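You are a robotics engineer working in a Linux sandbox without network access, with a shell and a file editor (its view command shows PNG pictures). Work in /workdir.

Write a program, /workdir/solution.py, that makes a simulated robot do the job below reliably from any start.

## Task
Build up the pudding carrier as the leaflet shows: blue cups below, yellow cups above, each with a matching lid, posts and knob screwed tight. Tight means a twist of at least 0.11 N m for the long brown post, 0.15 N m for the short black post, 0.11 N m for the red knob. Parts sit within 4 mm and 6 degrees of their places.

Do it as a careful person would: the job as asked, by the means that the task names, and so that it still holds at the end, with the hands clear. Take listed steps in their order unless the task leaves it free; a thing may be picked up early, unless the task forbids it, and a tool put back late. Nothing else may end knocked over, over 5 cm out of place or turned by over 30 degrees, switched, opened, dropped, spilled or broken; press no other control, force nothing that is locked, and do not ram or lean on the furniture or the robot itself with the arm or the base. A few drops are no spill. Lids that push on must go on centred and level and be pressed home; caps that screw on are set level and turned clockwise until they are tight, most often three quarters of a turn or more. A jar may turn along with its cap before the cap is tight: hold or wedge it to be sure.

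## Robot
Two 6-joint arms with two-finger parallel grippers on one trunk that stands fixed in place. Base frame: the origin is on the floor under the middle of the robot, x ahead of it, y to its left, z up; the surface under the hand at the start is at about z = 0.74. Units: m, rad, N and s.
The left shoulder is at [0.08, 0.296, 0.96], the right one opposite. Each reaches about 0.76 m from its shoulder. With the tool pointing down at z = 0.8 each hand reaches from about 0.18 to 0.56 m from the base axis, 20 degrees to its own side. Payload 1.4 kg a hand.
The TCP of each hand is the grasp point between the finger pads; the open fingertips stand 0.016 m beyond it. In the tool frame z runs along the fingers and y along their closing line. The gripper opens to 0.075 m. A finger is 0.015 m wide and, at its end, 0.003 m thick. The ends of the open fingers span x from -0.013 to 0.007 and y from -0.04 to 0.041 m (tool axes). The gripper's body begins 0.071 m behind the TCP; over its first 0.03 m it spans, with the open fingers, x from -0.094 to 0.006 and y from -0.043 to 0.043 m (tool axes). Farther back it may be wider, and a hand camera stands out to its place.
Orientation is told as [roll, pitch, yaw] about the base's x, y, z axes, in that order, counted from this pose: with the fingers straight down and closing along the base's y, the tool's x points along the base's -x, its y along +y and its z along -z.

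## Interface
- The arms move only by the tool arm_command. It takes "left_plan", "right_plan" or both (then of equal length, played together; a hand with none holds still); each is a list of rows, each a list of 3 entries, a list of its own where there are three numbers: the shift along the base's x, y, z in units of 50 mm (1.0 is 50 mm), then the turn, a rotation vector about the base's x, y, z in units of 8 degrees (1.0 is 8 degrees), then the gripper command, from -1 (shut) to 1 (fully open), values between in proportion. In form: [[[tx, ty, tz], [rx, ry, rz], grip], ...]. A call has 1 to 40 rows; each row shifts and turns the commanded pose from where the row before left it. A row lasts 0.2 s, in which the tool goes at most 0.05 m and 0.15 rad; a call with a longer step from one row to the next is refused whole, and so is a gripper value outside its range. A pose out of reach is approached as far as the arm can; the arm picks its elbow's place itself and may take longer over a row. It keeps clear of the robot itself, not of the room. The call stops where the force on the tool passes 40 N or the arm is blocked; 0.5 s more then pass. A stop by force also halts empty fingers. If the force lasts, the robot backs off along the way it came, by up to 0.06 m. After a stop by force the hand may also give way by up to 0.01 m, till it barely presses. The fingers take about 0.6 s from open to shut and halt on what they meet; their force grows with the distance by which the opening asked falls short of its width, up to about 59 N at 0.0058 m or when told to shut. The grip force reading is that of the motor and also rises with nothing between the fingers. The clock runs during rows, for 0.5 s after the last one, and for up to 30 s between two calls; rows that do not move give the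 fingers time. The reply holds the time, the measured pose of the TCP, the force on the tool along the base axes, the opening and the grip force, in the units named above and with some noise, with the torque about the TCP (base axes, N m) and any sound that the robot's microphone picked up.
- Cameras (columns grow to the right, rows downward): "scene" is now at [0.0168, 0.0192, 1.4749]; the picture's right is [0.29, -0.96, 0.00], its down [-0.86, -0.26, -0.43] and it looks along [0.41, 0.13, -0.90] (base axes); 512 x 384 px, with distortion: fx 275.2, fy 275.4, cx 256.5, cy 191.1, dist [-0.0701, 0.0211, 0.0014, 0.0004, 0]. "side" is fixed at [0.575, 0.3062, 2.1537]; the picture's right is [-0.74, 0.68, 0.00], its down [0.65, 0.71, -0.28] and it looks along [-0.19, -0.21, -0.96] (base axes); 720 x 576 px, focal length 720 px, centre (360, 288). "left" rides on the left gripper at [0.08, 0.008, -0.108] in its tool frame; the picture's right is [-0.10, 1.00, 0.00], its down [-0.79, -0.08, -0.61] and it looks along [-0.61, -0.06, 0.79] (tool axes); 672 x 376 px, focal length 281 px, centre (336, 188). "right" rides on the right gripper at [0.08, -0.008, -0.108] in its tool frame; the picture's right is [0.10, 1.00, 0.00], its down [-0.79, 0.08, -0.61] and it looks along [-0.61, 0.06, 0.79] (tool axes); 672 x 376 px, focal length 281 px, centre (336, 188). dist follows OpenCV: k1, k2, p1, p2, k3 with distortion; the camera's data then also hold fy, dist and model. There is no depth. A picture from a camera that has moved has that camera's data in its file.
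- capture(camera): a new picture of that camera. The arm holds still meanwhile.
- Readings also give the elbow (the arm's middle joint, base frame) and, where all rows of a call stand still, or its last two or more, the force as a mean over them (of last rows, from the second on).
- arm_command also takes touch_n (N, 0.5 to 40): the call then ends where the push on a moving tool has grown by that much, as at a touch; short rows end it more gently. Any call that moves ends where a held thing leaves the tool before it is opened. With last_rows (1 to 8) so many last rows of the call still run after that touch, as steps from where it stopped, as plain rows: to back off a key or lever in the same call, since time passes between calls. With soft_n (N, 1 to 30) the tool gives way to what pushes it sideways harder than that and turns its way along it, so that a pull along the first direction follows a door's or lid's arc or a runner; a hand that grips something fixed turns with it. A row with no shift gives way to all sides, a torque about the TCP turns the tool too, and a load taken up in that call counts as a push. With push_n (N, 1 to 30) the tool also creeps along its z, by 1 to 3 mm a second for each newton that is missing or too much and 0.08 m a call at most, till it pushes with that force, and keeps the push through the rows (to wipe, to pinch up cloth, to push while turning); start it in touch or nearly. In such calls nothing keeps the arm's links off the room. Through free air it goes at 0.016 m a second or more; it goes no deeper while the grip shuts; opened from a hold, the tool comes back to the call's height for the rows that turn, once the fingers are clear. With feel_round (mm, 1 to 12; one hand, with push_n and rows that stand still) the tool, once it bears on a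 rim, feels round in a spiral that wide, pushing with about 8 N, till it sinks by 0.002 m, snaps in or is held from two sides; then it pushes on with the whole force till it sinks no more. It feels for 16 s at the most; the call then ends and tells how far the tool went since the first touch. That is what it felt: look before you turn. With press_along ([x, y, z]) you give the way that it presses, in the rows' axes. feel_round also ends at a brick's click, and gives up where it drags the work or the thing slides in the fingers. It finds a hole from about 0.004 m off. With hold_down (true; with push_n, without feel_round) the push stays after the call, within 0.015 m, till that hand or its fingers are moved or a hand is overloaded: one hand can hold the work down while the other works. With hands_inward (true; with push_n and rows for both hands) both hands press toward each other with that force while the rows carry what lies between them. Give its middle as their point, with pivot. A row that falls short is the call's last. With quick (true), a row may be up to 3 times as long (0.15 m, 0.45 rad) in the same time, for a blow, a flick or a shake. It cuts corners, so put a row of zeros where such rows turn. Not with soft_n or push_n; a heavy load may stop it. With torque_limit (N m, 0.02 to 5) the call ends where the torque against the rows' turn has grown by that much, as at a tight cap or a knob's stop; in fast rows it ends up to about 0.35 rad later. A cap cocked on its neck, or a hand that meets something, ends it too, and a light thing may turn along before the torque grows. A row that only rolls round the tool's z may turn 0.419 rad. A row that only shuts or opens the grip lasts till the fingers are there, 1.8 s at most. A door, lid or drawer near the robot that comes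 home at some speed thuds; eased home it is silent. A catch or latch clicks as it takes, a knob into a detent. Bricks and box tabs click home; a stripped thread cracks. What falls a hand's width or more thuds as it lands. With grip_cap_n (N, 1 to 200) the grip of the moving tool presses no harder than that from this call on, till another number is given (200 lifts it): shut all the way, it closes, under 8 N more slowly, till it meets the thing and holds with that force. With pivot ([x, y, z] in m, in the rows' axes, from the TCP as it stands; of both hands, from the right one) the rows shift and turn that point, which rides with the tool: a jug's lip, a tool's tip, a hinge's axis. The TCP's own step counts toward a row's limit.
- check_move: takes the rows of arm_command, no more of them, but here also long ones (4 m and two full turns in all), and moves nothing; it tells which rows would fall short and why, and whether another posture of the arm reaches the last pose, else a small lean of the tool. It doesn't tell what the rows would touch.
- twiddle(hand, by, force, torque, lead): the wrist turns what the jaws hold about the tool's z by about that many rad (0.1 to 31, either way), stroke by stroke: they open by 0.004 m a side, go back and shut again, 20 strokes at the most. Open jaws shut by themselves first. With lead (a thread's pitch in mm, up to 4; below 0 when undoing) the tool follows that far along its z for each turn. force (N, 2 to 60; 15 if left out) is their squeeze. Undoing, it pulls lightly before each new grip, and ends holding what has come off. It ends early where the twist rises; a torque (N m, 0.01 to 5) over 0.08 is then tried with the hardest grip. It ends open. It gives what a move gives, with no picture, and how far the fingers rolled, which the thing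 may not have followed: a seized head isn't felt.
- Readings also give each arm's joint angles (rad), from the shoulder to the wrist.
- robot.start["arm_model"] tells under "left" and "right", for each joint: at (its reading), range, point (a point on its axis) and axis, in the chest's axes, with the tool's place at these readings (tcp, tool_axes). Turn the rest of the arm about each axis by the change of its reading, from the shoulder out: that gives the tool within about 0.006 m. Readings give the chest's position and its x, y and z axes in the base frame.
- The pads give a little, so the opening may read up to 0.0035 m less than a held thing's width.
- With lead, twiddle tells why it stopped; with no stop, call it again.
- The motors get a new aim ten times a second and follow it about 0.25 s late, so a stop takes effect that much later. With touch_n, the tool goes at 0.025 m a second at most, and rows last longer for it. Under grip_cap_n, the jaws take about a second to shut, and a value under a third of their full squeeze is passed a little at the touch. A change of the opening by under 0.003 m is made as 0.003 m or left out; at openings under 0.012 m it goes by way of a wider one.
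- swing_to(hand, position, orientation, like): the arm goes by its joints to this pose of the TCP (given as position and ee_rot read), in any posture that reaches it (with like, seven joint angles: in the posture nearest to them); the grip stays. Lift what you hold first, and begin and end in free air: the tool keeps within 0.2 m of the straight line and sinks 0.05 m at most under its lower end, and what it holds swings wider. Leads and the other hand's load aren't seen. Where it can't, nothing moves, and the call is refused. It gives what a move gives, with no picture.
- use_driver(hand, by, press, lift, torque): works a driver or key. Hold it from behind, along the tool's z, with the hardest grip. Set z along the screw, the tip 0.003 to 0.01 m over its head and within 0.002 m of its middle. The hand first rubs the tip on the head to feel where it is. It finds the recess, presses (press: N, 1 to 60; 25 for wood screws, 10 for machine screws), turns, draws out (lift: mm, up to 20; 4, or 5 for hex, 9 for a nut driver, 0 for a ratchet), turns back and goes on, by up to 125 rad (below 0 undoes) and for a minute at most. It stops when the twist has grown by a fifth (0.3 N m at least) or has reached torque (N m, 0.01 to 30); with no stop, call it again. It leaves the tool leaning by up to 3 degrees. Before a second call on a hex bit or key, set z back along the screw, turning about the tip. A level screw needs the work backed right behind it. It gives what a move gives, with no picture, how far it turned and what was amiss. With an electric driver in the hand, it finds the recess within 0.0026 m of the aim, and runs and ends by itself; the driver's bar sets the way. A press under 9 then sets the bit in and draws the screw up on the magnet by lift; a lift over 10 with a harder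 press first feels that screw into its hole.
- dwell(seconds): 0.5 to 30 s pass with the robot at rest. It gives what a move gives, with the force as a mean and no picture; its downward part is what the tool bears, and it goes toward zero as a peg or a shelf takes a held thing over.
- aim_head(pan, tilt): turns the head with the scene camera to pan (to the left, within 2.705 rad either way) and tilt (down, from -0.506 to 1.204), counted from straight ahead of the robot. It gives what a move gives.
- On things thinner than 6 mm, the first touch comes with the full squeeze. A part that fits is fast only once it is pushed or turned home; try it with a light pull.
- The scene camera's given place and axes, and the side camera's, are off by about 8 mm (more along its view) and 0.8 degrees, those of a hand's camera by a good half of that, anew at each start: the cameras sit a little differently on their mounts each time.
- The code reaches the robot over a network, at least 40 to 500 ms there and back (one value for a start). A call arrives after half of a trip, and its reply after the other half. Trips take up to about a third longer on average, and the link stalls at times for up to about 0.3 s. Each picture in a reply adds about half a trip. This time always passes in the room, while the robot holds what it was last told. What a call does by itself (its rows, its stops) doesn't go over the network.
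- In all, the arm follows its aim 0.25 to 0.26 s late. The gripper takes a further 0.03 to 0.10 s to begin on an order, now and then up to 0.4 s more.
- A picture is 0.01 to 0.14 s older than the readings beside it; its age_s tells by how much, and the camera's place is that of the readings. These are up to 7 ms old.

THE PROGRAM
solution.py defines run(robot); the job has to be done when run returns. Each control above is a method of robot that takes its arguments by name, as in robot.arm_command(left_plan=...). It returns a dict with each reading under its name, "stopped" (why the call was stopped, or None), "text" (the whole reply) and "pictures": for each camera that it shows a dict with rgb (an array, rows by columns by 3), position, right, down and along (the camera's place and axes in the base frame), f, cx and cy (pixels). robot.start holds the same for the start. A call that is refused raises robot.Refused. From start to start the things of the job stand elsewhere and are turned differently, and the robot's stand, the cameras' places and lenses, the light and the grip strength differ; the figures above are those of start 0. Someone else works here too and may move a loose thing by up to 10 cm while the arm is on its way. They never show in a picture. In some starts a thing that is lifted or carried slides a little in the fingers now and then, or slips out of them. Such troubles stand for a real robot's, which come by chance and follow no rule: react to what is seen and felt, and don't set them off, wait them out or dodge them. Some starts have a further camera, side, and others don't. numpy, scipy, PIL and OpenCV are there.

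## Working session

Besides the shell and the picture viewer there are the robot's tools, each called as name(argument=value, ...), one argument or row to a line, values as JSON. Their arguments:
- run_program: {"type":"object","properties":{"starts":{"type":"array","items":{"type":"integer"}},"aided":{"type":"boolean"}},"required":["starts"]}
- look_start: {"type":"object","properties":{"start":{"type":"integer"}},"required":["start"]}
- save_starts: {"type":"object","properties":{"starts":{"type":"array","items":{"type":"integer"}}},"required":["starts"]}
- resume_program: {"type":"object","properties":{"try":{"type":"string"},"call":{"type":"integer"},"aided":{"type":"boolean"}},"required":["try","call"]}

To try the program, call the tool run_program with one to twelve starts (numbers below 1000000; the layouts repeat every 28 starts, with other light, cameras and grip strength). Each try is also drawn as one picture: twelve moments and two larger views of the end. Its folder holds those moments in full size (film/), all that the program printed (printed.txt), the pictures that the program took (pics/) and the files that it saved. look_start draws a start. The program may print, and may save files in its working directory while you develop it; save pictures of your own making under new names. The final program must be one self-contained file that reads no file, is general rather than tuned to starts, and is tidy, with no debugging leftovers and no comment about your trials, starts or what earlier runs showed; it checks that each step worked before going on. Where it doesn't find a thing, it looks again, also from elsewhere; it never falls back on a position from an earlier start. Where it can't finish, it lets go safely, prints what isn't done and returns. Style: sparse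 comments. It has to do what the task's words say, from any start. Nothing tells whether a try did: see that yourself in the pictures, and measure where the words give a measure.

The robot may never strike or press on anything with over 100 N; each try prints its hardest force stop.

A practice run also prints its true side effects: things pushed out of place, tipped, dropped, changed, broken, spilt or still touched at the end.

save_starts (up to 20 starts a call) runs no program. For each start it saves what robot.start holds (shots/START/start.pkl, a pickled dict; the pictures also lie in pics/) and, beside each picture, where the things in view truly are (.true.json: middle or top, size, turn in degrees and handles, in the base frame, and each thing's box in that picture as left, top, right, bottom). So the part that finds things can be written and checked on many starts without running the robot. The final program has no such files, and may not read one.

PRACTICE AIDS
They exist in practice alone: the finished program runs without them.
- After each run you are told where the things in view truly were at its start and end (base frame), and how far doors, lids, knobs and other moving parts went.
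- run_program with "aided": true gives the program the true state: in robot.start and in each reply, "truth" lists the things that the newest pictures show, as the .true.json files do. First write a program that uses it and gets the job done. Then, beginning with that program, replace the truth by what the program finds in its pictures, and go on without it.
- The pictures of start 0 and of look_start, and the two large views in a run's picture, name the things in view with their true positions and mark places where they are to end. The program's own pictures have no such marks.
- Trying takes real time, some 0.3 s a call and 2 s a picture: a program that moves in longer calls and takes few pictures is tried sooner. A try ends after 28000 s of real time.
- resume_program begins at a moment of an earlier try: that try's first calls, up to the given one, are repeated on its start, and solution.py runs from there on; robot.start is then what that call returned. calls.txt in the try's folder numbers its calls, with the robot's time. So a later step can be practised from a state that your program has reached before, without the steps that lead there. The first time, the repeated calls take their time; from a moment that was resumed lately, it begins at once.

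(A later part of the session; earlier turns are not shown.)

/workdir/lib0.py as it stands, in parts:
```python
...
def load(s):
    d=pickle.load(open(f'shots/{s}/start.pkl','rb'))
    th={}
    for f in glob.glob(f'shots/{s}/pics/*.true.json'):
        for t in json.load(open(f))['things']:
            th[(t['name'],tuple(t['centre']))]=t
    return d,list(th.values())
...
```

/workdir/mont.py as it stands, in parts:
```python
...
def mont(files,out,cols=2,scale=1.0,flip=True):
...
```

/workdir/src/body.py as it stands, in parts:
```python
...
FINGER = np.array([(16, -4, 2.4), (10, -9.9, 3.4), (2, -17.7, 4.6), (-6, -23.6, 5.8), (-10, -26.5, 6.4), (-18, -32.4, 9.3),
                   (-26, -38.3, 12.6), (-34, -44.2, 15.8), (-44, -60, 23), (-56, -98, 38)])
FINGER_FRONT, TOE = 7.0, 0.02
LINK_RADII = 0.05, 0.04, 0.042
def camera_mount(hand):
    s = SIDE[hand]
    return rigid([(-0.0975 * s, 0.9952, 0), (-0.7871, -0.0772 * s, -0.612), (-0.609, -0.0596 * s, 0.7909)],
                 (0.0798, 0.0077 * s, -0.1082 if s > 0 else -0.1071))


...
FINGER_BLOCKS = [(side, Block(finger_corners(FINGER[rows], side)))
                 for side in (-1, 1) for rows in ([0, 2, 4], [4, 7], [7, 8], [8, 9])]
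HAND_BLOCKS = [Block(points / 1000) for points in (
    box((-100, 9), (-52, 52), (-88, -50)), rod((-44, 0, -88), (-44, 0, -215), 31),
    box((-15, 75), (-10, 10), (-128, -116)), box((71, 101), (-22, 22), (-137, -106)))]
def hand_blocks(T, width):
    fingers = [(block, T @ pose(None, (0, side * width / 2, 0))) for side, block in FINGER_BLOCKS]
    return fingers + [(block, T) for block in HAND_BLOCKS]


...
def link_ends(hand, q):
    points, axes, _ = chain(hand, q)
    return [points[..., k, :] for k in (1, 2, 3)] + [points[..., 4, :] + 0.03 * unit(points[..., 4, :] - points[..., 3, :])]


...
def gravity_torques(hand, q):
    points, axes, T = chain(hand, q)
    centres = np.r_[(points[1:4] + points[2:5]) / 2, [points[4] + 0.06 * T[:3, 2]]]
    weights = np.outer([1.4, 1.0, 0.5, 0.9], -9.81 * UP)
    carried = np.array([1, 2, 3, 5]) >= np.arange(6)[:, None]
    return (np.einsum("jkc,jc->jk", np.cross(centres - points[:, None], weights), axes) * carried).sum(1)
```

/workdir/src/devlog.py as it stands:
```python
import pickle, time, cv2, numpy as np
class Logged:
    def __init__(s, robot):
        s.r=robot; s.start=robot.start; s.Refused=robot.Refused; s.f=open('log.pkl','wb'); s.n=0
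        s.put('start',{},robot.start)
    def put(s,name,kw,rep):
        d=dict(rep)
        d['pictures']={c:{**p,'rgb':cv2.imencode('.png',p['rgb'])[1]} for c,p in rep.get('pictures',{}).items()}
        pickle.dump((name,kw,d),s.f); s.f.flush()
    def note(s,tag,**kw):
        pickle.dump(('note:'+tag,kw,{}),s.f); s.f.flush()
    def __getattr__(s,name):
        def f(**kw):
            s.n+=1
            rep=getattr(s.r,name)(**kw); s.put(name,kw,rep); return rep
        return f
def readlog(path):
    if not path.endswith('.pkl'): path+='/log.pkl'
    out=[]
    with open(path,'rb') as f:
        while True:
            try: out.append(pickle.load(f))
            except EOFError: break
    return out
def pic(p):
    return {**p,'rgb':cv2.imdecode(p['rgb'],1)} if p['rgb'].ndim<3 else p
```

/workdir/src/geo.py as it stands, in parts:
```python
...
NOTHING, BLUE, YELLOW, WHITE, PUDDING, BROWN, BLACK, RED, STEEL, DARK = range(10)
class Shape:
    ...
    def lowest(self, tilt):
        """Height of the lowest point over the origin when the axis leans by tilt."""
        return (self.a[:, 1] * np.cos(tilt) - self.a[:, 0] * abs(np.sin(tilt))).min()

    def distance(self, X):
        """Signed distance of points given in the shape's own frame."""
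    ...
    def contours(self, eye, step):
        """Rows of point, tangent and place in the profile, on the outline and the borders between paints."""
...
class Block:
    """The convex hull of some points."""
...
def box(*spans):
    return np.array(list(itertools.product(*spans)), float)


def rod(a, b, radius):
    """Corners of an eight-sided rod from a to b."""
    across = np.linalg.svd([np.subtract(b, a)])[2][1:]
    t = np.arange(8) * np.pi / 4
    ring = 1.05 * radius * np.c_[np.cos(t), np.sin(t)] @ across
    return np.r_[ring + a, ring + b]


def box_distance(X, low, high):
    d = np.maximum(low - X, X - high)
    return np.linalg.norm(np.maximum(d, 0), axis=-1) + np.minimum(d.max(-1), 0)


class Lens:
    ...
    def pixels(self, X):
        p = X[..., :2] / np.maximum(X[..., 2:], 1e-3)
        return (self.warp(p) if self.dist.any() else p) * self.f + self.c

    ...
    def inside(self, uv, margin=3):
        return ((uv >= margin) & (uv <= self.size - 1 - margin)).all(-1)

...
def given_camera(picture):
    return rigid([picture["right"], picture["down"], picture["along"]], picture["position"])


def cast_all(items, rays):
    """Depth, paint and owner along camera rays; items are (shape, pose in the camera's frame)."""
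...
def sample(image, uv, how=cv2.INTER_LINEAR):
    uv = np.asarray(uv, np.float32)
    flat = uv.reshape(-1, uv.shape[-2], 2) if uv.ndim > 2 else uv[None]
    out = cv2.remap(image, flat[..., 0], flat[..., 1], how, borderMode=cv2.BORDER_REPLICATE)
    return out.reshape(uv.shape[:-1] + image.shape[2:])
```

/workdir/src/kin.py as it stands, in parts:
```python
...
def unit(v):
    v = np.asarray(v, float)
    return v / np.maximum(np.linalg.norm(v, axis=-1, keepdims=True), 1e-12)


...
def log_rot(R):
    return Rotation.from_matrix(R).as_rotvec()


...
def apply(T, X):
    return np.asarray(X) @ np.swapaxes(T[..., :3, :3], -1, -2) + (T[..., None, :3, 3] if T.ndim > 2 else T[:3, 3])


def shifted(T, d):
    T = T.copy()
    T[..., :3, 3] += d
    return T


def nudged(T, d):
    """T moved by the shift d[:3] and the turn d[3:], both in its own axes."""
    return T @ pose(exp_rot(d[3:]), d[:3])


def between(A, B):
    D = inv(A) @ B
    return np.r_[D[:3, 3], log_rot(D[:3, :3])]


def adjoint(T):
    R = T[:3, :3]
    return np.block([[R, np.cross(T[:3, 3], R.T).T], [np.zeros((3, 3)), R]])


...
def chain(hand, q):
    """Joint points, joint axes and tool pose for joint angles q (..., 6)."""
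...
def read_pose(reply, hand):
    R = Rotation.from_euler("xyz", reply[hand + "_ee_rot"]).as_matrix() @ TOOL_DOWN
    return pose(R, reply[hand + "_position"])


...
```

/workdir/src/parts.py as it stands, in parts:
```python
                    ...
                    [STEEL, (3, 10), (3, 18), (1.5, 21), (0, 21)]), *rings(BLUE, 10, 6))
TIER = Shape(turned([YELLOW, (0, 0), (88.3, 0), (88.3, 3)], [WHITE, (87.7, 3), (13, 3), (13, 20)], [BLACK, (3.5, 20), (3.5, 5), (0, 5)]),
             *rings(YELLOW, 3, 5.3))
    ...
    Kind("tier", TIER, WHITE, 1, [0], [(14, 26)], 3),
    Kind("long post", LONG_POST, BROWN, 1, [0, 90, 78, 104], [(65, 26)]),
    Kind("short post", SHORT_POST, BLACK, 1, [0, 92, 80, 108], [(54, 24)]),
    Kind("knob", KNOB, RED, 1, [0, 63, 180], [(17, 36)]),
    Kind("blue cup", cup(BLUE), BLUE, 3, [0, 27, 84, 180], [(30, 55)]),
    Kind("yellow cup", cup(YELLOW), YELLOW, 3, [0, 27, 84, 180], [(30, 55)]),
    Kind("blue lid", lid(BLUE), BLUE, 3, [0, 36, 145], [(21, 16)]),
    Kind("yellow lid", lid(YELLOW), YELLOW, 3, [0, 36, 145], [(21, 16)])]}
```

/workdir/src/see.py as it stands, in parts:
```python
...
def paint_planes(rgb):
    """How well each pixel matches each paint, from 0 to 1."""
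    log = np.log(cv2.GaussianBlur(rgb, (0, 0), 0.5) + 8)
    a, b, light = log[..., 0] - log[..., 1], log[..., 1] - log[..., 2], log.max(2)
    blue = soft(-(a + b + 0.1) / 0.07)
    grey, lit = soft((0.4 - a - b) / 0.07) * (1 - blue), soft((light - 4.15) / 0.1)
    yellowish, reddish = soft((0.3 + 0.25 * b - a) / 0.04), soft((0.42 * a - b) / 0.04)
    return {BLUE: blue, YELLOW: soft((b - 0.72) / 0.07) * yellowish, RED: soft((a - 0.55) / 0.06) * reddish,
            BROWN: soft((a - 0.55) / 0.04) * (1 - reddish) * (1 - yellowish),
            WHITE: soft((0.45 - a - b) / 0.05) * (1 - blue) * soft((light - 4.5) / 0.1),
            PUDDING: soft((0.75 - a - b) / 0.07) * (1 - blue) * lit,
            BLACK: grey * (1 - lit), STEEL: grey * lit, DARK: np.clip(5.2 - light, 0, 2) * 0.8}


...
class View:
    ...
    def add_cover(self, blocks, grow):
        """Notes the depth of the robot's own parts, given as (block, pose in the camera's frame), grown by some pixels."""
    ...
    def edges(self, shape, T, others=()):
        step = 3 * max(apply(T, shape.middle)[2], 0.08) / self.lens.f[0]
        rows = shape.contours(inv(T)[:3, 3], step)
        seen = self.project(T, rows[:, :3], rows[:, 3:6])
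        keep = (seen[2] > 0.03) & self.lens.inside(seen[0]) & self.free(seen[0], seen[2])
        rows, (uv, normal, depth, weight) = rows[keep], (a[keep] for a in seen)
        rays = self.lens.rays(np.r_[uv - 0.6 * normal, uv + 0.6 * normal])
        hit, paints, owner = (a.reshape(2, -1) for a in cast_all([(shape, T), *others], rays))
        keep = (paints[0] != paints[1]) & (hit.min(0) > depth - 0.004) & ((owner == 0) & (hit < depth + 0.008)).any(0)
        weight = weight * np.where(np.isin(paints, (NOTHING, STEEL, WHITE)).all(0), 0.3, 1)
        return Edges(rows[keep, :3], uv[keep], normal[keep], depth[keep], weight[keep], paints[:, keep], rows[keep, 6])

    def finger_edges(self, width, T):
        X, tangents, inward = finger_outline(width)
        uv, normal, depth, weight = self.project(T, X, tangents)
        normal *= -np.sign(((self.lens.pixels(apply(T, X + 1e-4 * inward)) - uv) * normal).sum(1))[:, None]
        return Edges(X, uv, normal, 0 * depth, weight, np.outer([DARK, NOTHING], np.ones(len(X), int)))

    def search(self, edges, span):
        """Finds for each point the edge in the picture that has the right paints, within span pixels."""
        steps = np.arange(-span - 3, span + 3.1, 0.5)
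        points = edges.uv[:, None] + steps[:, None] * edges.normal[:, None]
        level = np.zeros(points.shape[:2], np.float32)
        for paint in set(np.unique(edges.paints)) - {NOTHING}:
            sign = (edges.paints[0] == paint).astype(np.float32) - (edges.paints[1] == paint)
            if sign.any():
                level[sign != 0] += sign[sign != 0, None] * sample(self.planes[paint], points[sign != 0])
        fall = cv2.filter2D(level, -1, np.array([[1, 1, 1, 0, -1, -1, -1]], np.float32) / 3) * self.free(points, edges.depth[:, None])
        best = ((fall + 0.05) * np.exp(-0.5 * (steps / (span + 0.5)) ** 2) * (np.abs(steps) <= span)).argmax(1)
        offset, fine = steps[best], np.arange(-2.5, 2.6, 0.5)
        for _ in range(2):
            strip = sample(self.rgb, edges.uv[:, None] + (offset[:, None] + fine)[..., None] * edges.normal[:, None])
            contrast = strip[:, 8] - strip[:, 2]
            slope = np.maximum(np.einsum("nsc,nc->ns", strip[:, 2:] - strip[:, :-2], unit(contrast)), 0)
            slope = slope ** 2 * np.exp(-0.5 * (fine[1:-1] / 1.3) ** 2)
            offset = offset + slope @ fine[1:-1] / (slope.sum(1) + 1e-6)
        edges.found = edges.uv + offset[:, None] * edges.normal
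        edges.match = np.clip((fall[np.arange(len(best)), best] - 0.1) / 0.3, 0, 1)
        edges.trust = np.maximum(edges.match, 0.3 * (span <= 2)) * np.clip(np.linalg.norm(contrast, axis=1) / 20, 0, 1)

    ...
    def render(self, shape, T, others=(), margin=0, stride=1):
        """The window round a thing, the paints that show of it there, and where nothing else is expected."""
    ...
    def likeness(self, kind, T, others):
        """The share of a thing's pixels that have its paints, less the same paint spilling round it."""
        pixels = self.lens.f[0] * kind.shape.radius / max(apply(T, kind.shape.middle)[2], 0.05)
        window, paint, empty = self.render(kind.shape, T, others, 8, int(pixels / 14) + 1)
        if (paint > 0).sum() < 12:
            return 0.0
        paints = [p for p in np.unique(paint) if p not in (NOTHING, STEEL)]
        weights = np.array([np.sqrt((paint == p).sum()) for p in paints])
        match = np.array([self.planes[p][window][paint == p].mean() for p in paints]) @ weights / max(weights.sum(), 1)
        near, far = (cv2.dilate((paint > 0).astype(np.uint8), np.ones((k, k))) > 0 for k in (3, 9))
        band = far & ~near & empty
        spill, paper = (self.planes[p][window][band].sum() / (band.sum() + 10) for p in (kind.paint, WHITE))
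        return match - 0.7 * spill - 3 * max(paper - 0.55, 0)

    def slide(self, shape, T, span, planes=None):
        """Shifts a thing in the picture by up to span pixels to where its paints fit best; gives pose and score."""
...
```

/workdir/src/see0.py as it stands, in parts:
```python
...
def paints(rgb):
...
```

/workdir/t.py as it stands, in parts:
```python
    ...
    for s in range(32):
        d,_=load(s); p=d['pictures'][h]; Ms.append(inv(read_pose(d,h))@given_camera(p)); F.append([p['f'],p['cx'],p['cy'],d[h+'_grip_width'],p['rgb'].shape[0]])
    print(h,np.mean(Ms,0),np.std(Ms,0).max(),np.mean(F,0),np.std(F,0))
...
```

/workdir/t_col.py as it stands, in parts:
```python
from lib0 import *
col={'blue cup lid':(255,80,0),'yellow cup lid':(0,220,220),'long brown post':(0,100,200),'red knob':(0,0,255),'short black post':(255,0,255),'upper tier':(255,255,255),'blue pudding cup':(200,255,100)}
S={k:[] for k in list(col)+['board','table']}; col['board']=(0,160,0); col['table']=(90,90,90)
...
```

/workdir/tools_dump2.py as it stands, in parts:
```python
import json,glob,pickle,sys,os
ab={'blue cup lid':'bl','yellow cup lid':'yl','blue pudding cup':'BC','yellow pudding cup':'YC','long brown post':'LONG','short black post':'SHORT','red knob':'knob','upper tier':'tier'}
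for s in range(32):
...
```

```bash
cd /workdir && cat > src/world.py <<'E'
from see import *

STAND = box((-0.2, 0.15), (-0.42, 0.42), (0.6, 0.853))
WORK_AREA = np.array([(0.14, -0.64, 0.72), (0.8, 0.64, 0.85)])
DEGREE = np.pi / 180

# How a joint's true angle differs from its reading (mrad, mean and spread): an offset, sag per N m,
# backlash by the last direction, wind-up per 10 mrad of lag, and a part that drifts as the arm moves.
BEND_MEAN = np.array([[0, 0, 0, -20, 0, 0], [0, 0.8, 0, 5.5, 10, 0], [-1, -0.1, -0.2, -0.3, -0.7, -0.5],
                      [-3, -0.4, -0.2, -0.1, -1, -0.3], [0] * 6]) / 1000
BEND_SPREAD = np.array([[20, 20, 20, 45, 30, 30], [0, 1.2, 1.5, 5, 6, 3], [1] * 6, [2, 1, 1, 1, 1, 1], [1, 1, 1, 1.5, 1.5, 1.5]]) / 1000


def spread_of(shift, turn):
    return np.diag(np.r_[np.ones(3) * shift, np.ones(3) * turn] ** 2)


def tilt_of(T):
    return np.arccos(np.clip(T[..., 2, 2], -1, 1))


class Node:
    """An estimated pose T, in the room or in the hand of the parent arm, with six slots in the filter's state."""

    def __init__(self, T, slot, parent=None):
        self.T, self.slot, self.parent = T, slot, parent

    @property
    def pose(self):
        return self.T if self.parent is None else self.parent.tool @ self.T

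    def twists(self, size):
        J = np.zeros((6, size)) if self.parent is None else self.parent.twists(size)
        J[:, self.slot] = adjoint(self.pose)
        return J


class Thing(Node):
    def __init__(self, kind, T, slot):
        super().__init__(T, slot)
        self.kind, self.shape = kind, kind.shape
        self.sightings, self.seen_at, self.settled, self.placed = 0, -1, False, False

    @property
    def middle(self):
        return apply(self.pose, self.shape.middle)


class ArmModel:
    """Where an arm truly is, given its readings."""

    def __init__(self, hand, world):
        self.hand, self.bend, self.slot = hand, BEND_MEAN.copy(), world.allot(np.diag(BEND_SPREAD.ravel() ** 2))
        self.shoulder = pose(None, (0.06, 0.3 * SIDE[hand], SHOULDER_Z))
        self.root = Node(self.shoulder, world.allot(spread_of(0.006, 0.009)))
        self.camera = Node(camera_mount(hand), world.allot(spread_of([0.003, 0.003, 0.006], 0.006)), self)
        self.q, self.way, self.lag, self.width = None, np.zeros(6), np.zeros(6), 0.075

    @property
    def placement(self):
        return self.root.T @ inv(self.shoulder)

    def loads(self, q, way, lag):
        return np.array([np.ones(6), gravity_torques(self.hand, q), way, 100 * np.clip(lag, -0.02, 0.02), np.ones(6)])

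    def refresh(self):
        self.load = self.loads(self.q, self.way, self.lag)
        self.error = (self.bend * self.load).sum(0)
        points, axes, T = chain(self.hand, self.q + self.error)
        self.points, self.axes, self.tool = apply(self.placement, points), axes @ self.root.T[:3, :3].T, self.placement @ T

    def twists(self, size):
        J = self.root.twists(size)
        J[:, self.slot] = np.tile(np.c_[np.cross(self.points, self.axes), self.axes].T, len(self.load)) * self.load.ravel()
        return J

    def blocks(self):
        ends = apply(self.placement, link_ends(self.hand, self.q + self.error))
        links = [(Block(rod(a, b, r + 0.008)), np.eye(4)) for a, b, r in zip(ends, ends[1:], LINK_RADII)]
        return hand_blocks(self.tool, self.width), links


class World:
    """One Kalman filter over the arms' errors, the cameras' mounts and the poses of all things."""

    def __init__(self):
        self.P, self.things, self.spare, self.lenses, self.clock = np.zeros((0, 0)), [], [], {}, 0
        self.arms = {hand: ArmModel(hand, self) for hand in SIDE}
        self.head, self.head_given = Node(np.eye(4), self.allot(spread_of(0.008, 0.012))), np.eye(4)

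    def allot(self, spread):
        if self.spare:
            slot = self.spare.pop()
            self.P[slot], self.P[:, slot] = 0, 0
        else:
            slot = slice(len(self.P), len(self.P) + len(spread))
            self.P = np.pad(self.P, (0, len(spread)))
        self.P[slot, slot] = spread
        return slot

    def of(self, name):
        return [t for t in self.things if t.kind.name == name]

    def forget(self, thing):
        self.things.remove(thing)
        self.spare.append(thing.slot)

    def loosen(self, node, shift, turn):
        self.P[node.slot, node.slot] += spread_of(shift, turn)

    def reset(self, thing, T, spread):
        self.P[thing.slot], self.P[:, thing.slot] = 0, 0
        self.P[thing.slot, thing.slot] = spread
        thing.T, thing.settled = T, False

    def spread(self, node, frame=None):
        """The covariance of a node's pose in its own axes, relative to another node or to the room."""
        A = self.relative(node, frame)
        return A @ self.P @ A.T

    def relative(self, node, frame):
        J = node.twists(len(self.P)) - (0 if frame is None else frame.twists(len(self.P)))
        return adjoint(inv(node.pose)) @ J

    def hand_over(self, thing, arm):
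        """Puts a thing into an arm's hand, or with None back into the room."""
        T, F = thing.pose, np.eye(len(self.P))
        F[thing.slot] = self.relative(thing, arm)
        self.P = F @ self.P @ F.T
        thing.parent, thing.T, thing.settled = arm, T if arm is None else inv(arm.tool) @ T, False

    def move_arm(self, hand, q, lag, width):
        arm = self.arms[hand]
        if arm.q is not None:
            step = q - arm.q
            arm.way = np.clip(arm.way + np.sign(step) * np.maximum(np.abs(step) - 0.002, 0) / 0.002, -1, 1)
            keep = np.exp(-np.linalg.norm(step) / 0.6 - np.minimum(np.abs(step), 0.02) * 2)
            drift = slice(arm.slot.stop - 6, arm.slot.stop)
            arm.bend[-1] *= keep
            self.P[drift] *= keep[:, None]
            self.P[:, drift] *= keep
            self.P[drift, drift] += np.diag((1 - keep ** 2) * BEND_SPREAD[-1] ** 2)
        arm.q, arm.lag, arm.width = q, lag, width
        arm.refresh()

    def shift(self, dx):
        for arm in self.arms.values():
            arm.bend += dx[arm.slot].reshape(arm.bend.shape)
        for node in [self.head, *self.things, *(n for arm in self.arms.values() for n in (arm.root, arm.camera))]:
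            node.T = nudged(node.T, dx[node.slot])
        for arm in self.arms.values():
            arm.refresh()

    def measure(self, node, frame, T, H, g=0, noise=0):
        """Takes in that node has the pose T in frame, with information H, pull g and an added covariance."""
        total = np.zeros(len(self.P))
        for _ in range(3):
            A = self.relative(node, frame)
            gain = self.P @ A.T @ np.linalg.inv(np.eye(6) + H @ (A @ self.P @ A.T + noise))
            expected = node.pose if frame is None else inv(frame.pose) @ node.pose
            step = gain @ (g + H @ (between(expected, T) + A @ total)) - total
            self.shift(step)
            total += step
            if np.abs(step).max() < 0.004:
                break
        self.P -= gain @ H @ A @ self.P
        self.P = (self.P + self.P.T) / 2

    def pin(self, node, frame, T, spreads):
        """Takes in that node is at T in frame, as far as the six spreads tell; its turn about its own axis stays."""
        now = node.pose if frame is None else inv(frame.pose) @ node.pose
        turn = inv(T) @ now
        self.measure(node, frame, T @ pose(rot(2, np.arctan2(turn[1, 0], turn[0, 0]))), np.diag(np.power(spreads, -2.0)))

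    def settle(self, thing):
        """A thing that stands nearly upright and nearly on the board or table does so exactly."""
        T, spread = thing.pose, np.sqrt(np.diag(self.spread(thing)))
        level = min((BOARD, TABLE), key=lambda z: abs(z - T[2, 3]))
        sure = spread[2] < 0.003 and spread[3:5].max() < 4 * DEGREE
        if sure and tilt_of(T) < 5 * DEGREE and abs(T[2, 3] - level) < 0.0035:
            self.pin(thing, None, pose(None, (*T[:2, 3], level)), [1, 1, 0.0006, 0.006, 0.006, 9])
            thing.settled = True

    def open_view(self, name, picture):
        if name not in self.lenses:
            self.lenses[name] = Lens(picture)
        view = View(picture, self.lenses[name])
        if name in SIDE:
            arm = self.arms[name]
            view.camera = arm.camera
            arm.q = ik(name, given_camera(picture) @ inv(camera_mount(name)))[0]
            arm.refresh()
            if np.trace(self.P[arm.camera.slot, arm.camera.slot][:3, :3]) > 0.002 ** 2:
                self.find_mount(view, arm)
        else:
            view.camera, step = self.head, inv(self.head_given) @ given_camera(picture)
            self.head.T, self.head_given = self.head.T @ step, given_camera(picture)
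            turn = np.linalg.norm(log_rot(step[:3, :3]))
            self.loosen(self.head, 0.0003 + 0.005 * min(turn, 1), 0.0005 + 0.008 * min(turn, 1))
        back = inv(view.camera.pose)
        view.add_cover([(Block(STAND), back)], 6)
        for hand, arm in self.arms.items():
            own, links = ([(block, back @ T) for block, T in blocks] for blocks in arm.blocks())
            if hand == name:
                view.add_cover(own[:len(FINGER_BLOCKS) + 1], 2)
            else:
                view.add_cover(own + links, 5)
        return view

    def find_mount(self, view, arm):
        """Measures how a camera sits on its hand from the outline of the fingers."""
        prior = inv(arm.camera.T)
        edges = view.finger_edges(arm.width, prior)
        shifts = box(*(np.arange(-n, n + 1, 2) for n in (10, 10, 16))) / 1000
        uv, dark = view.lens.pixels(apply(prior, edges.X) + shifts[:, None]), cv2.GaussianBlur(view.planes[DARK], (0, 0), 1.5)
        step = np.clip(sample(dark, uv - 3 * edges.normal) - sample(dark, uv + 3 * edges.normal), -0.4, 0.4)
        fingers = Node(np.eye(4), slice(0, 0), arm)
        fingers.twists = arm.twists
        fit = view.fit(lambda T: view.finger_edges(arm.width, T), prior, self.spread(fingers, arm.camera), (6, 4, 3, 2, 2),
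                       shifted(prior, shifts[step.mean(1).argmax()]))
        if fit and fit.share > 0.5:
            self.measure(fingers, arm.camera, fit.T, fit.H / 4, fit.g / 4, spread_of(0.0005, 0.002))

    def others(self, view, thing, T):
        """The other things that may overlap with one at T in the picture, as (shape, pose in the camera's frame)."""
        back, middle, out = inv(view.camera.pose), apply(T, thing.shape.middle), []
        for other in self.things:
            there = apply(back, other.middle)
            apart = np.arccos(np.clip(unit(middle) @ unit(there), -1, 1))
            if other is not thing and apart < 1.3 * (thing.shape.reach / np.linalg.norm(middle) + other.shape.reach / np.linalg.norm(there)) + 0.05:
                out.append((other.shape, back @ other.pose))
        return out

    @staticmethod
    def view_noise(shape, T):
        """What a single view can't tell about a pose however many edges it shows, in the thing's own axes."""
        middle = apply(T, shape.middle)
        far, sight = np.linalg.norm(middle), unit(middle) @ T[:3, :3]
        noise = spread_of(0.0001 + 0.0009 * far, 0.0007 * far / shape.reach + 0.001)
        noise[:3, :3] += np.outer(sight, sight) * (0.002 * far + 0.0006 * far ** 2 / shape.reach) ** 2
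        lever = adjoint(pose(None, shape.middle))
        return lever @ noise @ lever.T

    def attempt(self, view, thing, prior, spread, start=None):
        """Fits a thing in a view from a prior pose in the camera's frame; the fit gets a score from 0 to 1."""
        shape, T = thing.shape, prior if start is None else start
        far = max(np.linalg.norm(apply(T, shape.middle)), 0.05)
        doubt = view.lens.f[0] / far * np.sqrt(np.trace(spread[:3, :3]) + shape.reach ** 2 * np.trace(spread[3:5, 3:5]))
        size = view.lens.f[0] * shape.radius / far
        if start is None and doubt > 6:
            T = view.slide(shape, T, min(3 * doubt, 70))[0]
        spans = [s for s in (12, 8, 5, 3) if s <= max(3, min(3 * doubt, 0.3 * size + 2))] + [2, 2]
        others = self.others(view, thing, T)
        fit = view.fit(lambda T: view.edges(shape, T, others), prior, spread + self.view_noise(shape, T), spans, T)
        if fit:
            fit.likeness = view.likeness(thing.kind, fit.T, others)
            fit.score, fit.size = 0.65 * fit.share + 0.35 * fit.likeness, size
        return fit

    def accept(self, view, thing, fit):
        self.measure(thing, view.camera, fit.T, fit.H / 3, fit.g / 3, self.view_noise(thing.shape, fit.T))
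        if fit.size > 12 and fit.count > 25:
            thing.sightings, thing.seen_at, thing.fit = thing.sightings + 1, self.clock, fit
        if thing.parent is None and not (thing.settled or thing.placed):
            self.settle(thing)

    def showing(self, view, thing):
        """The share of a thing's outline that the view should show."""
        T = inv(view.camera.pose) @ thing.pose
        middle = apply(T, thing.shape.middle)
        if middle[2] < 0.03 or not view.lens.inside(view.lens.pixels(middle), -view.lens.f[0] * thing.shape.reach / middle[2]):
            return 0.0
        X = apply(T, thing.shape.contours(inv(T)[:3, 3], 0.006)[:, :3])
        free = view.free(view.lens.pixels(X), X[:, 2]) & (X[:, 2] > 0.03)
        return (free & (cast_all(self.others(view, thing, T), X / np.maximum(X[:, 2:], 1e-3))[0] > X[:, 2] - 0.002)).mean()

    def track(self, view, thing):
        """Follows a known thing in a view. One that has plainly gone from its place is forgotten."""
        showing = self.showing(view, thing)
        if showing < (0.12 if thing.kind.folds else 0.3):
            return
        prior = inv(view.camera.pose) @ thing.pose
        spread = self.spread(thing, view.camera)
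        fit = self.attempt(view, thing, prior, spread)
        score = fit.score if fit else 0
        if score < 0.72 and thing.kind.name != "base" and (fit is None or fit.size > 12):
            wide = spread_of(0.005, 8 * DEGREE)
            second = self.attempt(view, thing, prior, spread + wide)
            if second and second.count > 25 and second.score > max(score + 0.12, 0.62):
                self.P[thing.slot, thing.slot] += wide
                fit, score, thing.settled = second, second.score, False
        if score > 0.55:
            self.accept(view, thing, fit)
        elif showing > 0.55 and thing.parent is None and thing.kind.name != "base":
            view.doubtful.append((thing, score, view.likeness(thing.kind, prior, self.others(view, thing, prior))))

    def guesses(self, view, kind, uv):
        """The ways in which a thing may rest at a pixel, as (pose, spread)."""
        camera = view.camera.pose
        ray, out = camera[:3, :3] @ view.lens.rays(uv), []
        for rest in kind.rests:
            if rest == 0:
                ways = [(rot(2, a), BOARD - 0.003) for a in np.arange(4 if kind.folds else 1) * np.pi / 6]
                spread = spread_of([0.03, 0.03, 0.006], [0.05, 0.05, 0.3 * bool(kind.folds)])
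            else:
                ways = [(rot(2, a) @ rot(1, rest), 0.748) for a in np.arange(12 if rest < 3 else 1) * np.pi / 6]
                spread = spread_of([0.03, 0.03, 0.006], [0.2, 0.2, 0])
            for R, level in ways:
                height = level - kind.shape.lowest(rest) + R[2] @ kind.shape.middle
                middle = camera[:3, 3] + ray * (height - camera[2, 3]) / ray[2]
                T, S = pose(R, middle - R @ kind.shape.middle), spread.copy()
                S[:3, :3] = R.T @ S[:3, :3] @ R
                lever = adjoint(pose(None, kind.shape.middle))
                out.append((T, lever @ S @ lever.T, rest))
        return out

    def identify(self, view, kinds, uv, planes):
        """The best explanation of a patch of paint: (fit, thing, spread) or None."""
        back, tries = inv(view.camera.pose), []
        J = view.camera.twists(len(self.P))
        unsure = J @ self.P @ J.T
        for kind in kinds:
            ranked = []
            for T, spread, rest in self.guesses(view, kind, uv):
                span = view.lens.f[0] * kind.shape.reach / max(apply(back @ T, kind.shape.middle)[2], 0.05) * 0.7
                start, score = view.slide(kind.shape, back @ T, span, planes)
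                ranked.append((score, rest, Thing(kind, T, None), spread, start))
            ranked.sort(key=lambda r: -r[0])
            tries += [r for r in ranked if r[1] == 0][:2] + [r for r in ranked if r[1] > 0][:4]
        best = None
        for _, rest, thing, spread, start in sorted(tries, key=lambda r: r[1] > 0):
            A = adjoint(inv(thing.T))
            fit = self.attempt(view, thing, back @ thing.T, spread + A @ unsure @ A.T, start)
            if fit and fit.count > 14:
                there = view.camera.pose @ fit.T
                low = there[2, 3] + thing.shape.lowest(tilt_of(there))
                fit.rank = fit.score + 0.02 * (rest == 0) + 0.05 * np.log(fit.count) - 20 * max(abs(low - 0.747) - 0.018, 0)
                if best is None or fit.rank > best[0].rank:
                    best = fit, thing, spread
                if fit.score > 0.9 and fit.size > 14:
                    break
        return best if best and best[0].score > 0.62 and best[0].likeness > 0.45 and best[0].rank > 0.78 else None

    def unexplained(self, view):
        """The pixels of the work area that show no known thing, and how many metres each spans."""
        camera = view.camera.pose
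        rays = view.lens.grid @ camera[:3, :3].T.astype(np.float32)
        depth = (0.765 - camera[2, 3]) / np.minimum(rays[..., 2], -1e-3)
        spots = camera[:3, 3] + rays * depth[..., None]
        free = ((spots > WORK_AREA[0]) & (spots < WORK_AREA[1])).all(-1) & (view.cover > 8) & (depth < 1.1)
        for thing in self.things:
            self.explain(view, thing, free)
        return free, depth / view.lens.f[0]

    @staticmethod
    def explain(view, thing, free):
        T = inv(view.camera.pose) @ thing.pose
        if apply(T, thing.shape.middle)[2] > 0.02:
            window, paint, empty = view.render(thing.shape, T, (), 4, 2)
            if empty.size:
                area = free[window[0].start:window[0].stop, window[1].start:window[1].stop]
                covered = cv2.dilate((~empty).astype(np.uint8), np.ones((3, 3))).repeat(2, 0).repeat(2, 1)
                area &= covered[:area.shape[0], :area.shape[1]] == 0

    def discover(self, view, kinds):
        free, scale = self.unexplained(view)
        for paint in dict.fromkeys(kind.paint for kind in kinds):
            group = [kind for kind in kinds if kind.paint == paint]
            radius = min(kind.shape.radius for kind in group)
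            fresh, failures = free.copy(), 0
            while failures < 3 and fresh.any():
                size = max(int(radius / np.median(scale[fresh])), 2)
                mask = ((view.planes[paint] > 0.5) & fresh & free).astype(np.float32)
                dense = cv2.blur(cv2.blur(mask, (size + 1,) * 2), (size + 1,) * 2) * mask
                y, x = np.unravel_index(dense.argmax(), dense.shape)
                if dense[y, x] < 0.25:
                    break
                planes = {p: np.where(free, plane, np.minimum(plane, 0.4)) for p, plane in view.planes.items()}
                found = self.identify(view, group, np.array([x, y], float), planes)
                if found and self.admit(view, *found):
                    self.explain(view, found[1], free)
                else:
                    failures += 1
                fresh &= np.hypot(*np.ogrid[-y:fresh.shape[0] - y, -x:fresh.shape[1] - x]) > (0.5 if found else 1.3) * size

    def admit(self, view, fit, thing, spread):
        middle = apply(view.camera.pose @ fit.T, thing.shape.middle)
        if box_distance(middle, *WORK_AREA) > 0 or any(t.shape.distance(apply(inv(t.pose), middle)) < 0.004 for t in self.things):
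            return False
        if thing.kind.name == "base":
            thing.T, spread = pose(thing.T[:3, :3], (*thing.T[:2, 3], BOARD)), spread_of([0.03, 0.03, 1e-4], [1e-4, 1e-4, 0.3])
        thing.slot = self.allot(spread)
        self.things.append(thing)
        self.accept(view, thing, fit)
        return True

    def wanted(self):
        """The kinds of which fewer things are known for sure than there are."""
        return [kind for kind in KINDS.values() if sum(t.sightings > 1 for t in self.of(kind.name)) < kind.count]

    def observe(self, name, picture, only=None):
        self.clock += 1
        view = self.open_view(name, picture)
        view.doubtful, eye = [], view.camera.pose[:3, 3]
        things = [t for t in self.things if only is None or t in only]
        for thing in sorted(things, key=lambda t: (t.kind.name != "base", not t.placed, np.linalg.norm(t.middle - eye) / t.shape.radius)):
            self.track(view, thing)
        for thing, score, likeness in view.doubtful:
            self.reconsider(view, thing, score, likeness)
        if only is None:
            self.discover(view, [kind for kind in self.wanted() if not (kind.folds and self.of(kind.name))])
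        return view

    def reconsider(self, view, thing, score, likeness):
        """A thing doesn't look as expected: it lies another way, or it has gone."""
        self.things.remove(thing)
        kinds = [kind for kind in KINDS.values() if kind.paint == thing.kind.paint and kind.name != "base"]
        uv = view.lens.pixels(apply(inv(view.camera.pose), thing.middle))
        free = self.unexplained(view)[0]
        planes = {p: np.where(free, plane, np.minimum(plane, 0.4)) for p, plane in view.planes.items()}
        found = None if thing.placed else self.identify(view, kinds, uv, planes)
        if (found and found[0].size > 12 and self.admit(view, *found)) or likeness < 0.1 or thing.sightings == 0 and score < 0.4:
            self.spare.append(thing.slot)
        else:
            self.things.append(thing)
E
cat > src/devview.py <<'E'
from world import *
from devlog import *
def overlay(W,view,s=1,gamma=.7,things=None):
    im=cv2.resize((255*(view.rgb[...,::-1]/255)**gamma).astype(np.uint8),None,fx=s,fy=s,interpolation=cv2.INTER_CUBIC)
    c=cv2.resize((view.cover<8).astype(np.uint8),im.shape[1::-1],interpolation=cv2.INTER_NEAREST); im[(c!=cv2.erode(c,np.ones((2,2))))]=(255,255,0)
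    back=inv(view.camera.pose)
    for t in things or W.things:
        T=back@t.pose
        if apply(T,t.shape.middle)[2]<.03: continue
        e=view.edges(t.shape,T,W.others(view,t,T))
        for u in e.uv:
            x,y=np.round((u+.5)*s-.5).astype(int); im[y:y+1+(s>1.5),x:x+1+(s>1.5)]=(0,255,0) if t.seen_at==W.clock else (255,0,255)
    return im[::-1,::-1].copy() if view.rgb.shape[1]==672 else im
NAMES={'blue cup lid':'blue lid','yellow cup lid':'yellow lid','blue pudding cup':'blue cup','yellow pudding cup':'yellow cup','long brown post':'long post','short black post':'short post','red knob':'knob','upper tier':'tier'}
def compare(W,truth):
    out=[];used=set()
    for t in truth:
        n=NAMES.get(t['name']); c=np.array(t['centre']); L=W.of(n)
        b=min(L,key=lambda x:np.linalg.norm(x.middle-c)) if L else None
        if b is None or np.linalg.norm(b.middle-c)>.04: out.append((n,None,None,t,None)); continue
        used.add(b); out.append((n,(b.middle-c)*1000,np.degrees(tilt_of(b.pose))-t['tilt'],t,b))
    return out,[t for t in W.things if t not in used and t.kind.name!='base']
def feed(W,rep,cmd=None):
    for h in SIDE:
        q=ik(h,read_pose(rep,h))[0]; lag=ik(h,cmd[h])[0]-q if cmd and h in cmd else np.zeros(6)
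        W.move_arm(h,q,lag,rep[h+'_grip_width'])
E
cat > t_w1.py <<'E'
import sys; sys.path.insert(0,'src')
from devview import *; from lib0 import load; from mont import mont
import time
np.set_printoptions(precision=1,suppress=True,linewidth=200)
ims=[]
for s in map(int,sys.argv[1:]):
    d,truth=load(s); W=World(); feed(W,d); t=time.time()
    for c in ('scene','right','left'):
        v=W.observe(c,d['pictures'][c]); ims.append(overlay(W,v))
    out,extra=compare(W,truth); ok=[o for o in out if o[1] is not None]; m=np.median([o[1] for o in ok],0) if ok else 0
    print(s,'%.0fs'%(time.time()-t),'base',[b.middle.round(3).tolist() for b in W.of('base')],'off',m,'miss',[o[0] for o in out if o[1] is None],'bad',[(o[0],(o[1]-m).round(),round(o[2])) for o in ok if np.linalg.norm(o[1]-m)>6 or abs(o[2])>10],'extra',[(e.kind.name,e.middle.round(2).tolist()) for e in extra])
mont(ims[:9],'v/a.png',3,.9,False)
E
python3 t_w1.py 0 1 2
```

```text
0 3s base [] off [ 8.3 -3.3 -0.1] miss ['tier', 'blue lid', 'blue cup', 'yellow lid'] bad [('yellow lid', array([-4., -6., -1.]), 2), ('long post', array([ -0.,  11., -10.]), -1), ('short post', array([-1., -5., -5.]), 5), ('knob', array([ 4., -1., -5.]), 175)] extra [('tier', [0.39, 0.1, 0.77])]
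1 4s base [[0.527, 0.054, 0.765]] off [-0.7  4.  -3.7] miss ['yellow cup', 'long post', 'knob'] bad [('blue lid', array([-1.,  2., -7.]), 175), ('yellow cup', array([ -2., -10.,   9.]), -2), ('short post', array([ 2., -5., -5.]), 1)] extra []
2 4s base [[0.522, -0.004, 0.765]] off [-7.4 -3.  -2.9] miss ['blue cup', 'short post'] bad [('tier', array([ 3., -6., -3.]), 0), ('blue lid', array([-7., -4.,  1.]), 115), ('yellow lid', array([ 5.,  2., -4.]), 108)] extra [('blue lid', [0.7, 0.02, 0.77])]
```

View /workdir/v/a.png

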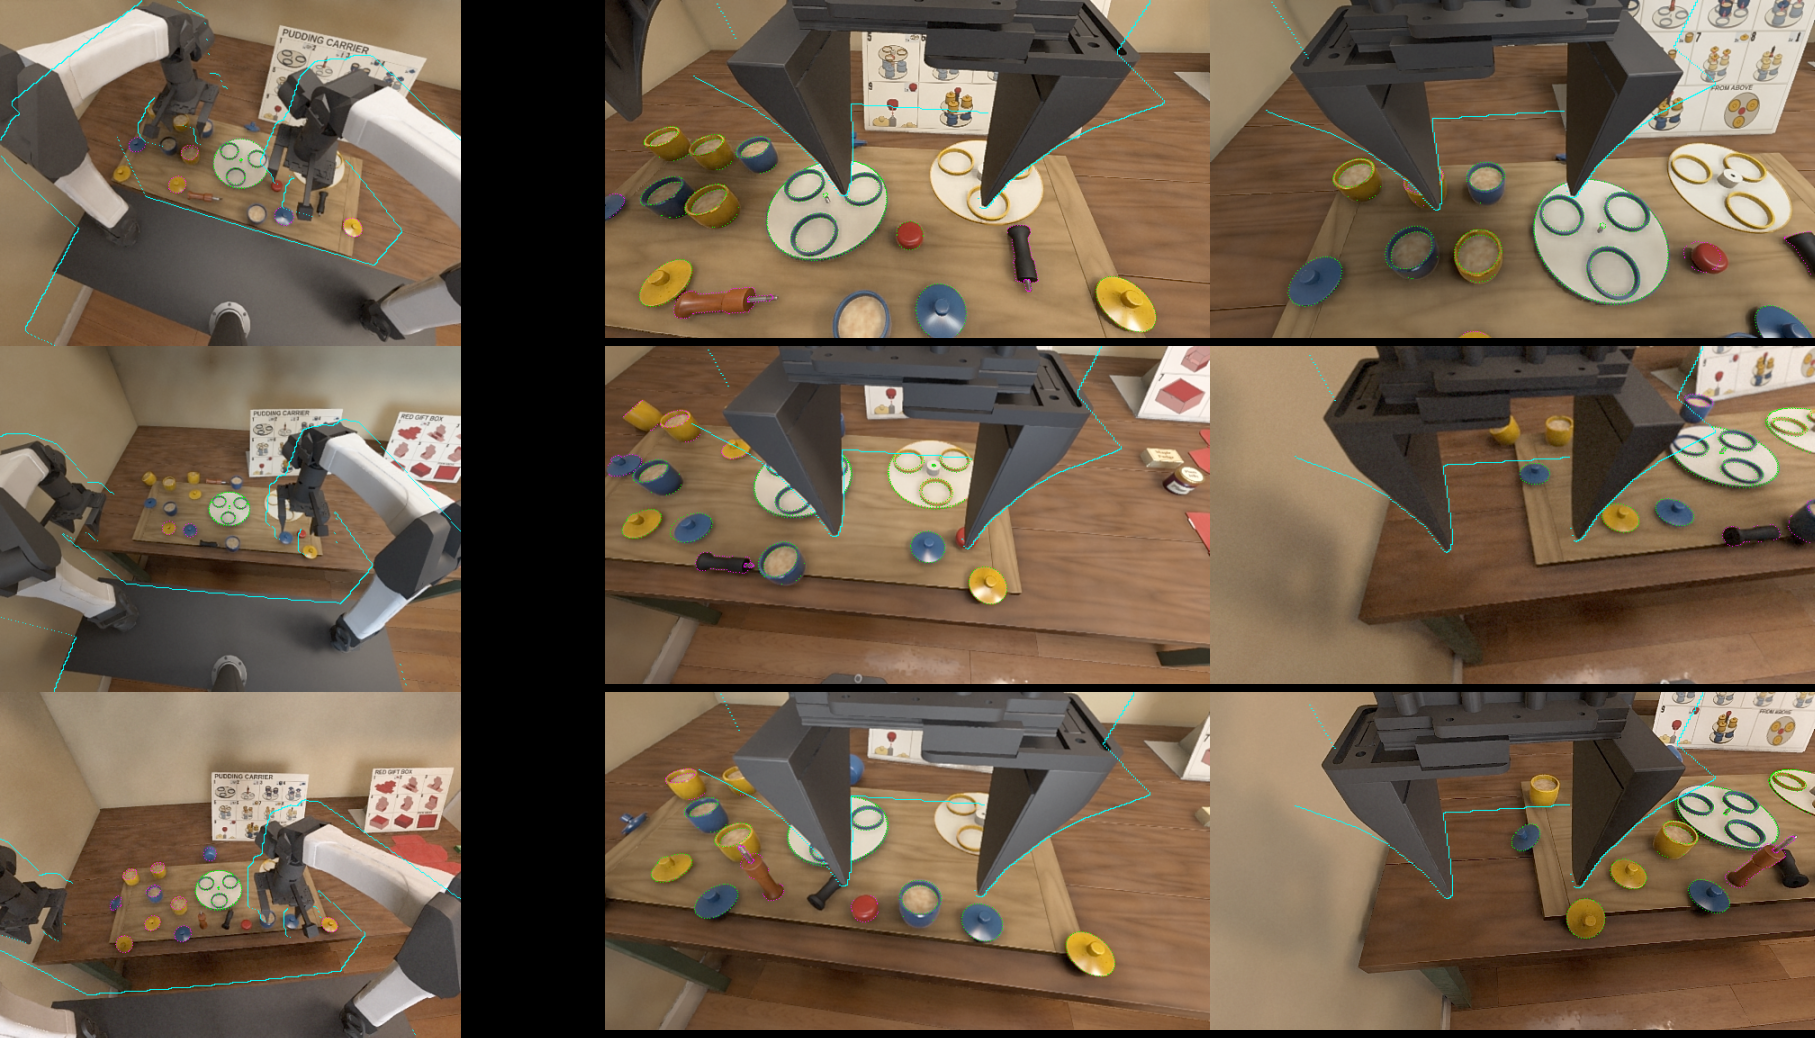

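```bash
cd /workdir && cat > ed.py <<'E'
def sub(path,*pairs):
    path='/workdir/src/'+path; s=open(path).read()
    for a,b in zip(pairs[::2],pairs[1::2]):
        assert s.count(a)==1,(s.count(a),a)
        s=s.replace(a,b)
    open(path,'w').write(s)
E
python3 - <<'E'
from ed import sub
sub('body.py','(-44, -60, 23), (-56, -98, 38)])','(-44, -60, 21), (-56, -98, 29)])',
'''    box((-100, 9), (-52, 52), (-88, -50)), rod(''','''    box((-100, 9), (-50, 50), (-88, -68)), box((-8, 9), (-50, 50), (-68, -53)), rod(''')
sub('parts.py','[BLACK, (3.5, 20), (3.5, 5), (0, 5)]','[NOTHING, (3.5, 20), (3.5, 5), (0, 5)]')
sub('see.py','''        keep = (paints[0] != paints[1]) & (hit.min(0) > depth - 0.004) & ((owner == 0) & (hit < depth + 0.008)).any(0)
        weight = weight * np.where(np.isin(paints, (NOTHING, STEEL, WHITE)).all(0), 0.3, 1)
''','''        plain = paints[0] == paints[1]
        keep = (hit.min(0) > depth - 0.004) & ((owner == 0) & (hit < depth + 0.008)).any(0)
        keep &= ~plain | (paints[0] != NOTHING) & (hit.max(0) > hit.min(0) + 0.005)
        weight = weight * np.where(plain | np.isin(paints, (NOTHING, STEEL, WHITE)).all(0), 0.4, 1)
''',
'''        level = np.zeros(points.shape[:2], np.float32)
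        for paint in set(np.unique(edges.paints)) - {NOTHING}:
            sign = (edges.paints[0] == paint).astype(np.float32) - (edges.paints[1] == paint)
''','''        level, plain = np.zeros(points.shape[:2], np.float32), edges.paints[0] == edges.paints[1]
        for paint in set(np.unique(edges.paints)) - {NOTHING} | {DARK}:
            sign = (edges.paints[0] == paint).astype(np.float32) - (edges.paints[1] == paint) + 2.5 * (plain & (paint == DARK))
''',
'''        fall = cv2.filter2D(level, -1, np.array([[1, 1, 1, 0, -1, -1, -1]], np.float32) / 3) * self.free(points, edges.depth[:, None])
''','''        fall = cv2.filter2D(level, -1, np.array([[1, 1, 1, 0, -1, -1, -1]], np.float32) / 3) * self.free(points, edges.depth[:, None])
        fall[plain] = np.abs(fall[plain])
''',
'DARK: np.clip(5.2 - light, 0, 2) * 0.8}','DARK: (5.6 - light) * 0.8}',
'''        paints = [p for p in np.unique(paint) if p not in (NOTHING, STEEL)]
        weights = np.array([np.sqrt((paint == p).sum()) for p in paints])
        match = np.array([self.planes[p][window][paint == p].mean() for p in paints]) @ weights / max(weights.sum(), 1)
''','''        paints = [p for p in np.unique(paint) if p not in (NOTHING, STEEL)] or [kind.paint]
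        weights = np.array([min((paint == p).sum(), 30) + 1 for p in paints])
        shares = [self.planes[p][window][paint == p].sum() / max((paint == p).sum(), 1) for p in paints]
        match = np.exp(np.log(np.add(shares, 0.01)) @ weights / weights.sum())
''')
sub('world.py','STAND = box((-0.2, 0.15), (-0.42, 0.42), (0.6, 0.853))','STAND = box((-0.2, 0.125), (-0.36, 0.36), (0.6, 0.853))',
'own[:len(FINGER_BLOCKS) + 1]','own[:len(FINGER_BLOCKS) + 2]',
'''        fit = self.attempt(view, thing, prior, spread)
        score = fit.score if fit else 0
''','''        fit = self.attempt(view, thing, prior, spread)
        score = fit.score if fit else 0
        if not (thing.sightings or thing.kind.folds or thing.parent):
            if fit and fit.size > 12 and showing > 0.55:
                view.doubtful.append((thing, score, fit.likeness))
            return
''',
'''fit.rank = fit.score + 0.02 * (rest == 0) + 0.05 * np.log(fit.count) - 20 * max(abs(low - 0.747) - 0.018, 0)
''','''fit.rank = fit.score + 0.05 * np.log(fit.count) + 0.02 * (rest == 0) - 0.05 * (rest > 2)
                fit.rank -= 20 * max(abs(low - 0.747) - 0.018, 0) + 0.5 * max(abs(tilt_of(there) - rest) - 0.25, 0)
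''')
E
python3 t_w1.py 0 1 2 3 4 5 6 7
```

```text
0 4s base [[0.392, 0.099, 0.765]] off [12.7 -1.1 -0.3] miss ['blue lid', 'blue cup', 'yellow lid'] bad [('blue lid', array([ 1.,  3., -6.]), 2), ('long post', array([  0.,  11., -11.]), -1), ('short post', array([ 3., -3., -7.]), 4), ('knob', array([ 3.,  0., -6.]), 0)] extra []
1 4s base [[0.522, 0.054, 0.765]] off [-5.7  5.2 -3. ] miss ['yellow cup', 'long post', 'knob'] bad [('blue lid', array([10., -1., -2.]), 2), ('yellow cup', array([  0., -11.,   1.]), 0), ('yellow cup', array([-14.,  -9.,   8.]), 1), ('yellow lid', array([-7.,  0., -2.]), 1), ('short post', array([ 1.,  8., -5.]), 1)] extra [('yellow lid', [0.66, 0.44, 0.77]), ('yellow lid', [0.68, 0.23, 0.77])]
2 4s base [[0.523, -0.002, 0.765]] off [-7.2 -0.4 -2.4] miss ['blue cup', 'short post'] bad [('blue lid', array([-5.,  2.,  8.]), 0), ('yellow cup', array([-23., -13.,   0.]), 0), ('yellow cup', array([-19., -13.,  -0.]), 1), ('yellow lid', array([ 1.,  2., -1.]), 106)] extra [('blue lid', [0.67, 0.02, 0.77])]
3 4s base [[0.523, -0.099, 0.765]] off [-4.3 -0.4 -3.5] miss ['tier', 'blue cup', 'yellow cup'] bad [('blue cup', array([-7., -2.,  5.]), 0), ('blue lid', array([ 1.,  7., -1.]), 2), ('blue lid', array([ 3., -5., -3.]), 3), ('long post', array([-3.,  5.,  9.]), 10), ('short post', array([-3., -0.,  8.]), 1)] extra [('blue lid', [0.68, 0.1, 0.76]), ('yellow lid', [0.68, -0.04, 0.76])]
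4 4s base [[0.478, -0.042, 0.765]] off [-3.   6.  -0.2] miss ['tier', 'blue cup', 'long post', 'short post'] bad [('blue lid', array([-6.,  1.,  7.]), 0), ('blue lid', array([ 4., -2., -1.]), 108), ('yellow cup', array([-10.,   1.,   7.]), -1), ('yellow lid', array([ 6., -5., -3.]), 0), ('knob', array([ 4.,  2., -9.]), 0)] extra []
5 5s base [[0.52, -0.002, 0.765]] off [-8.5 -2.3 -2.1] miss ['blue cup', 'short post'] bad [('blue lid', array([ 6., -0., -1.]), 1), ('long post', array([-2., -3.,  5.]), 7), ('knob', array([ 0.,  5., -4.]), 0)] extra [('short post', [0.74, -0.54, 0.77])]
6 4s base [[0.481, 0.051, 0.765]] off [ 4.1  2.2 -1.8] miss ['yellow cup', 'short post'] bad [('tier', array([-5., -3., -2.]), 0), ('blue lid', array([ 6.,  3., -2.]), 1), ('blue lid', array([ 5.,  3., -3.]), 1), ('blue lid', array([-7., -3., -3.]), 3), ('yellow lid', array([ 4.,  5., -0.]), 2), ('yellow lid', array([-6., -5., -4.]), 2), ('long post', array([2., 6., 2.]), -8)] extra [('yellow lid', [0.67, 0.1, 0.76])]
7 5s base [[0.483, 0.052, 0.765]] off [-2.5 -0.8 -1.2] miss ['knob'] bad [('tier', array([14.,  5.,  1.]), 0), ('blue lid', array([-5.,  4., -4.]), 2), ('blue cup', array([10., -2.,  1.]), 0), ('blue lid', array([14., -3., -3.]), 1), ('yellow cup', array([-5.,  6.,  1.]), 0), ('yellow cup', array([-11.,   0.,   3.]), 1), ('yellow lid', array([-5., -1., -3.]), 2), ('yellow lid', array([20., -4., -3.]), 1), ('long post', array([ 11.,   5., -14.]), 2), ('short post', array([ 7., -0.,  0.]), 6)] extra []
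```

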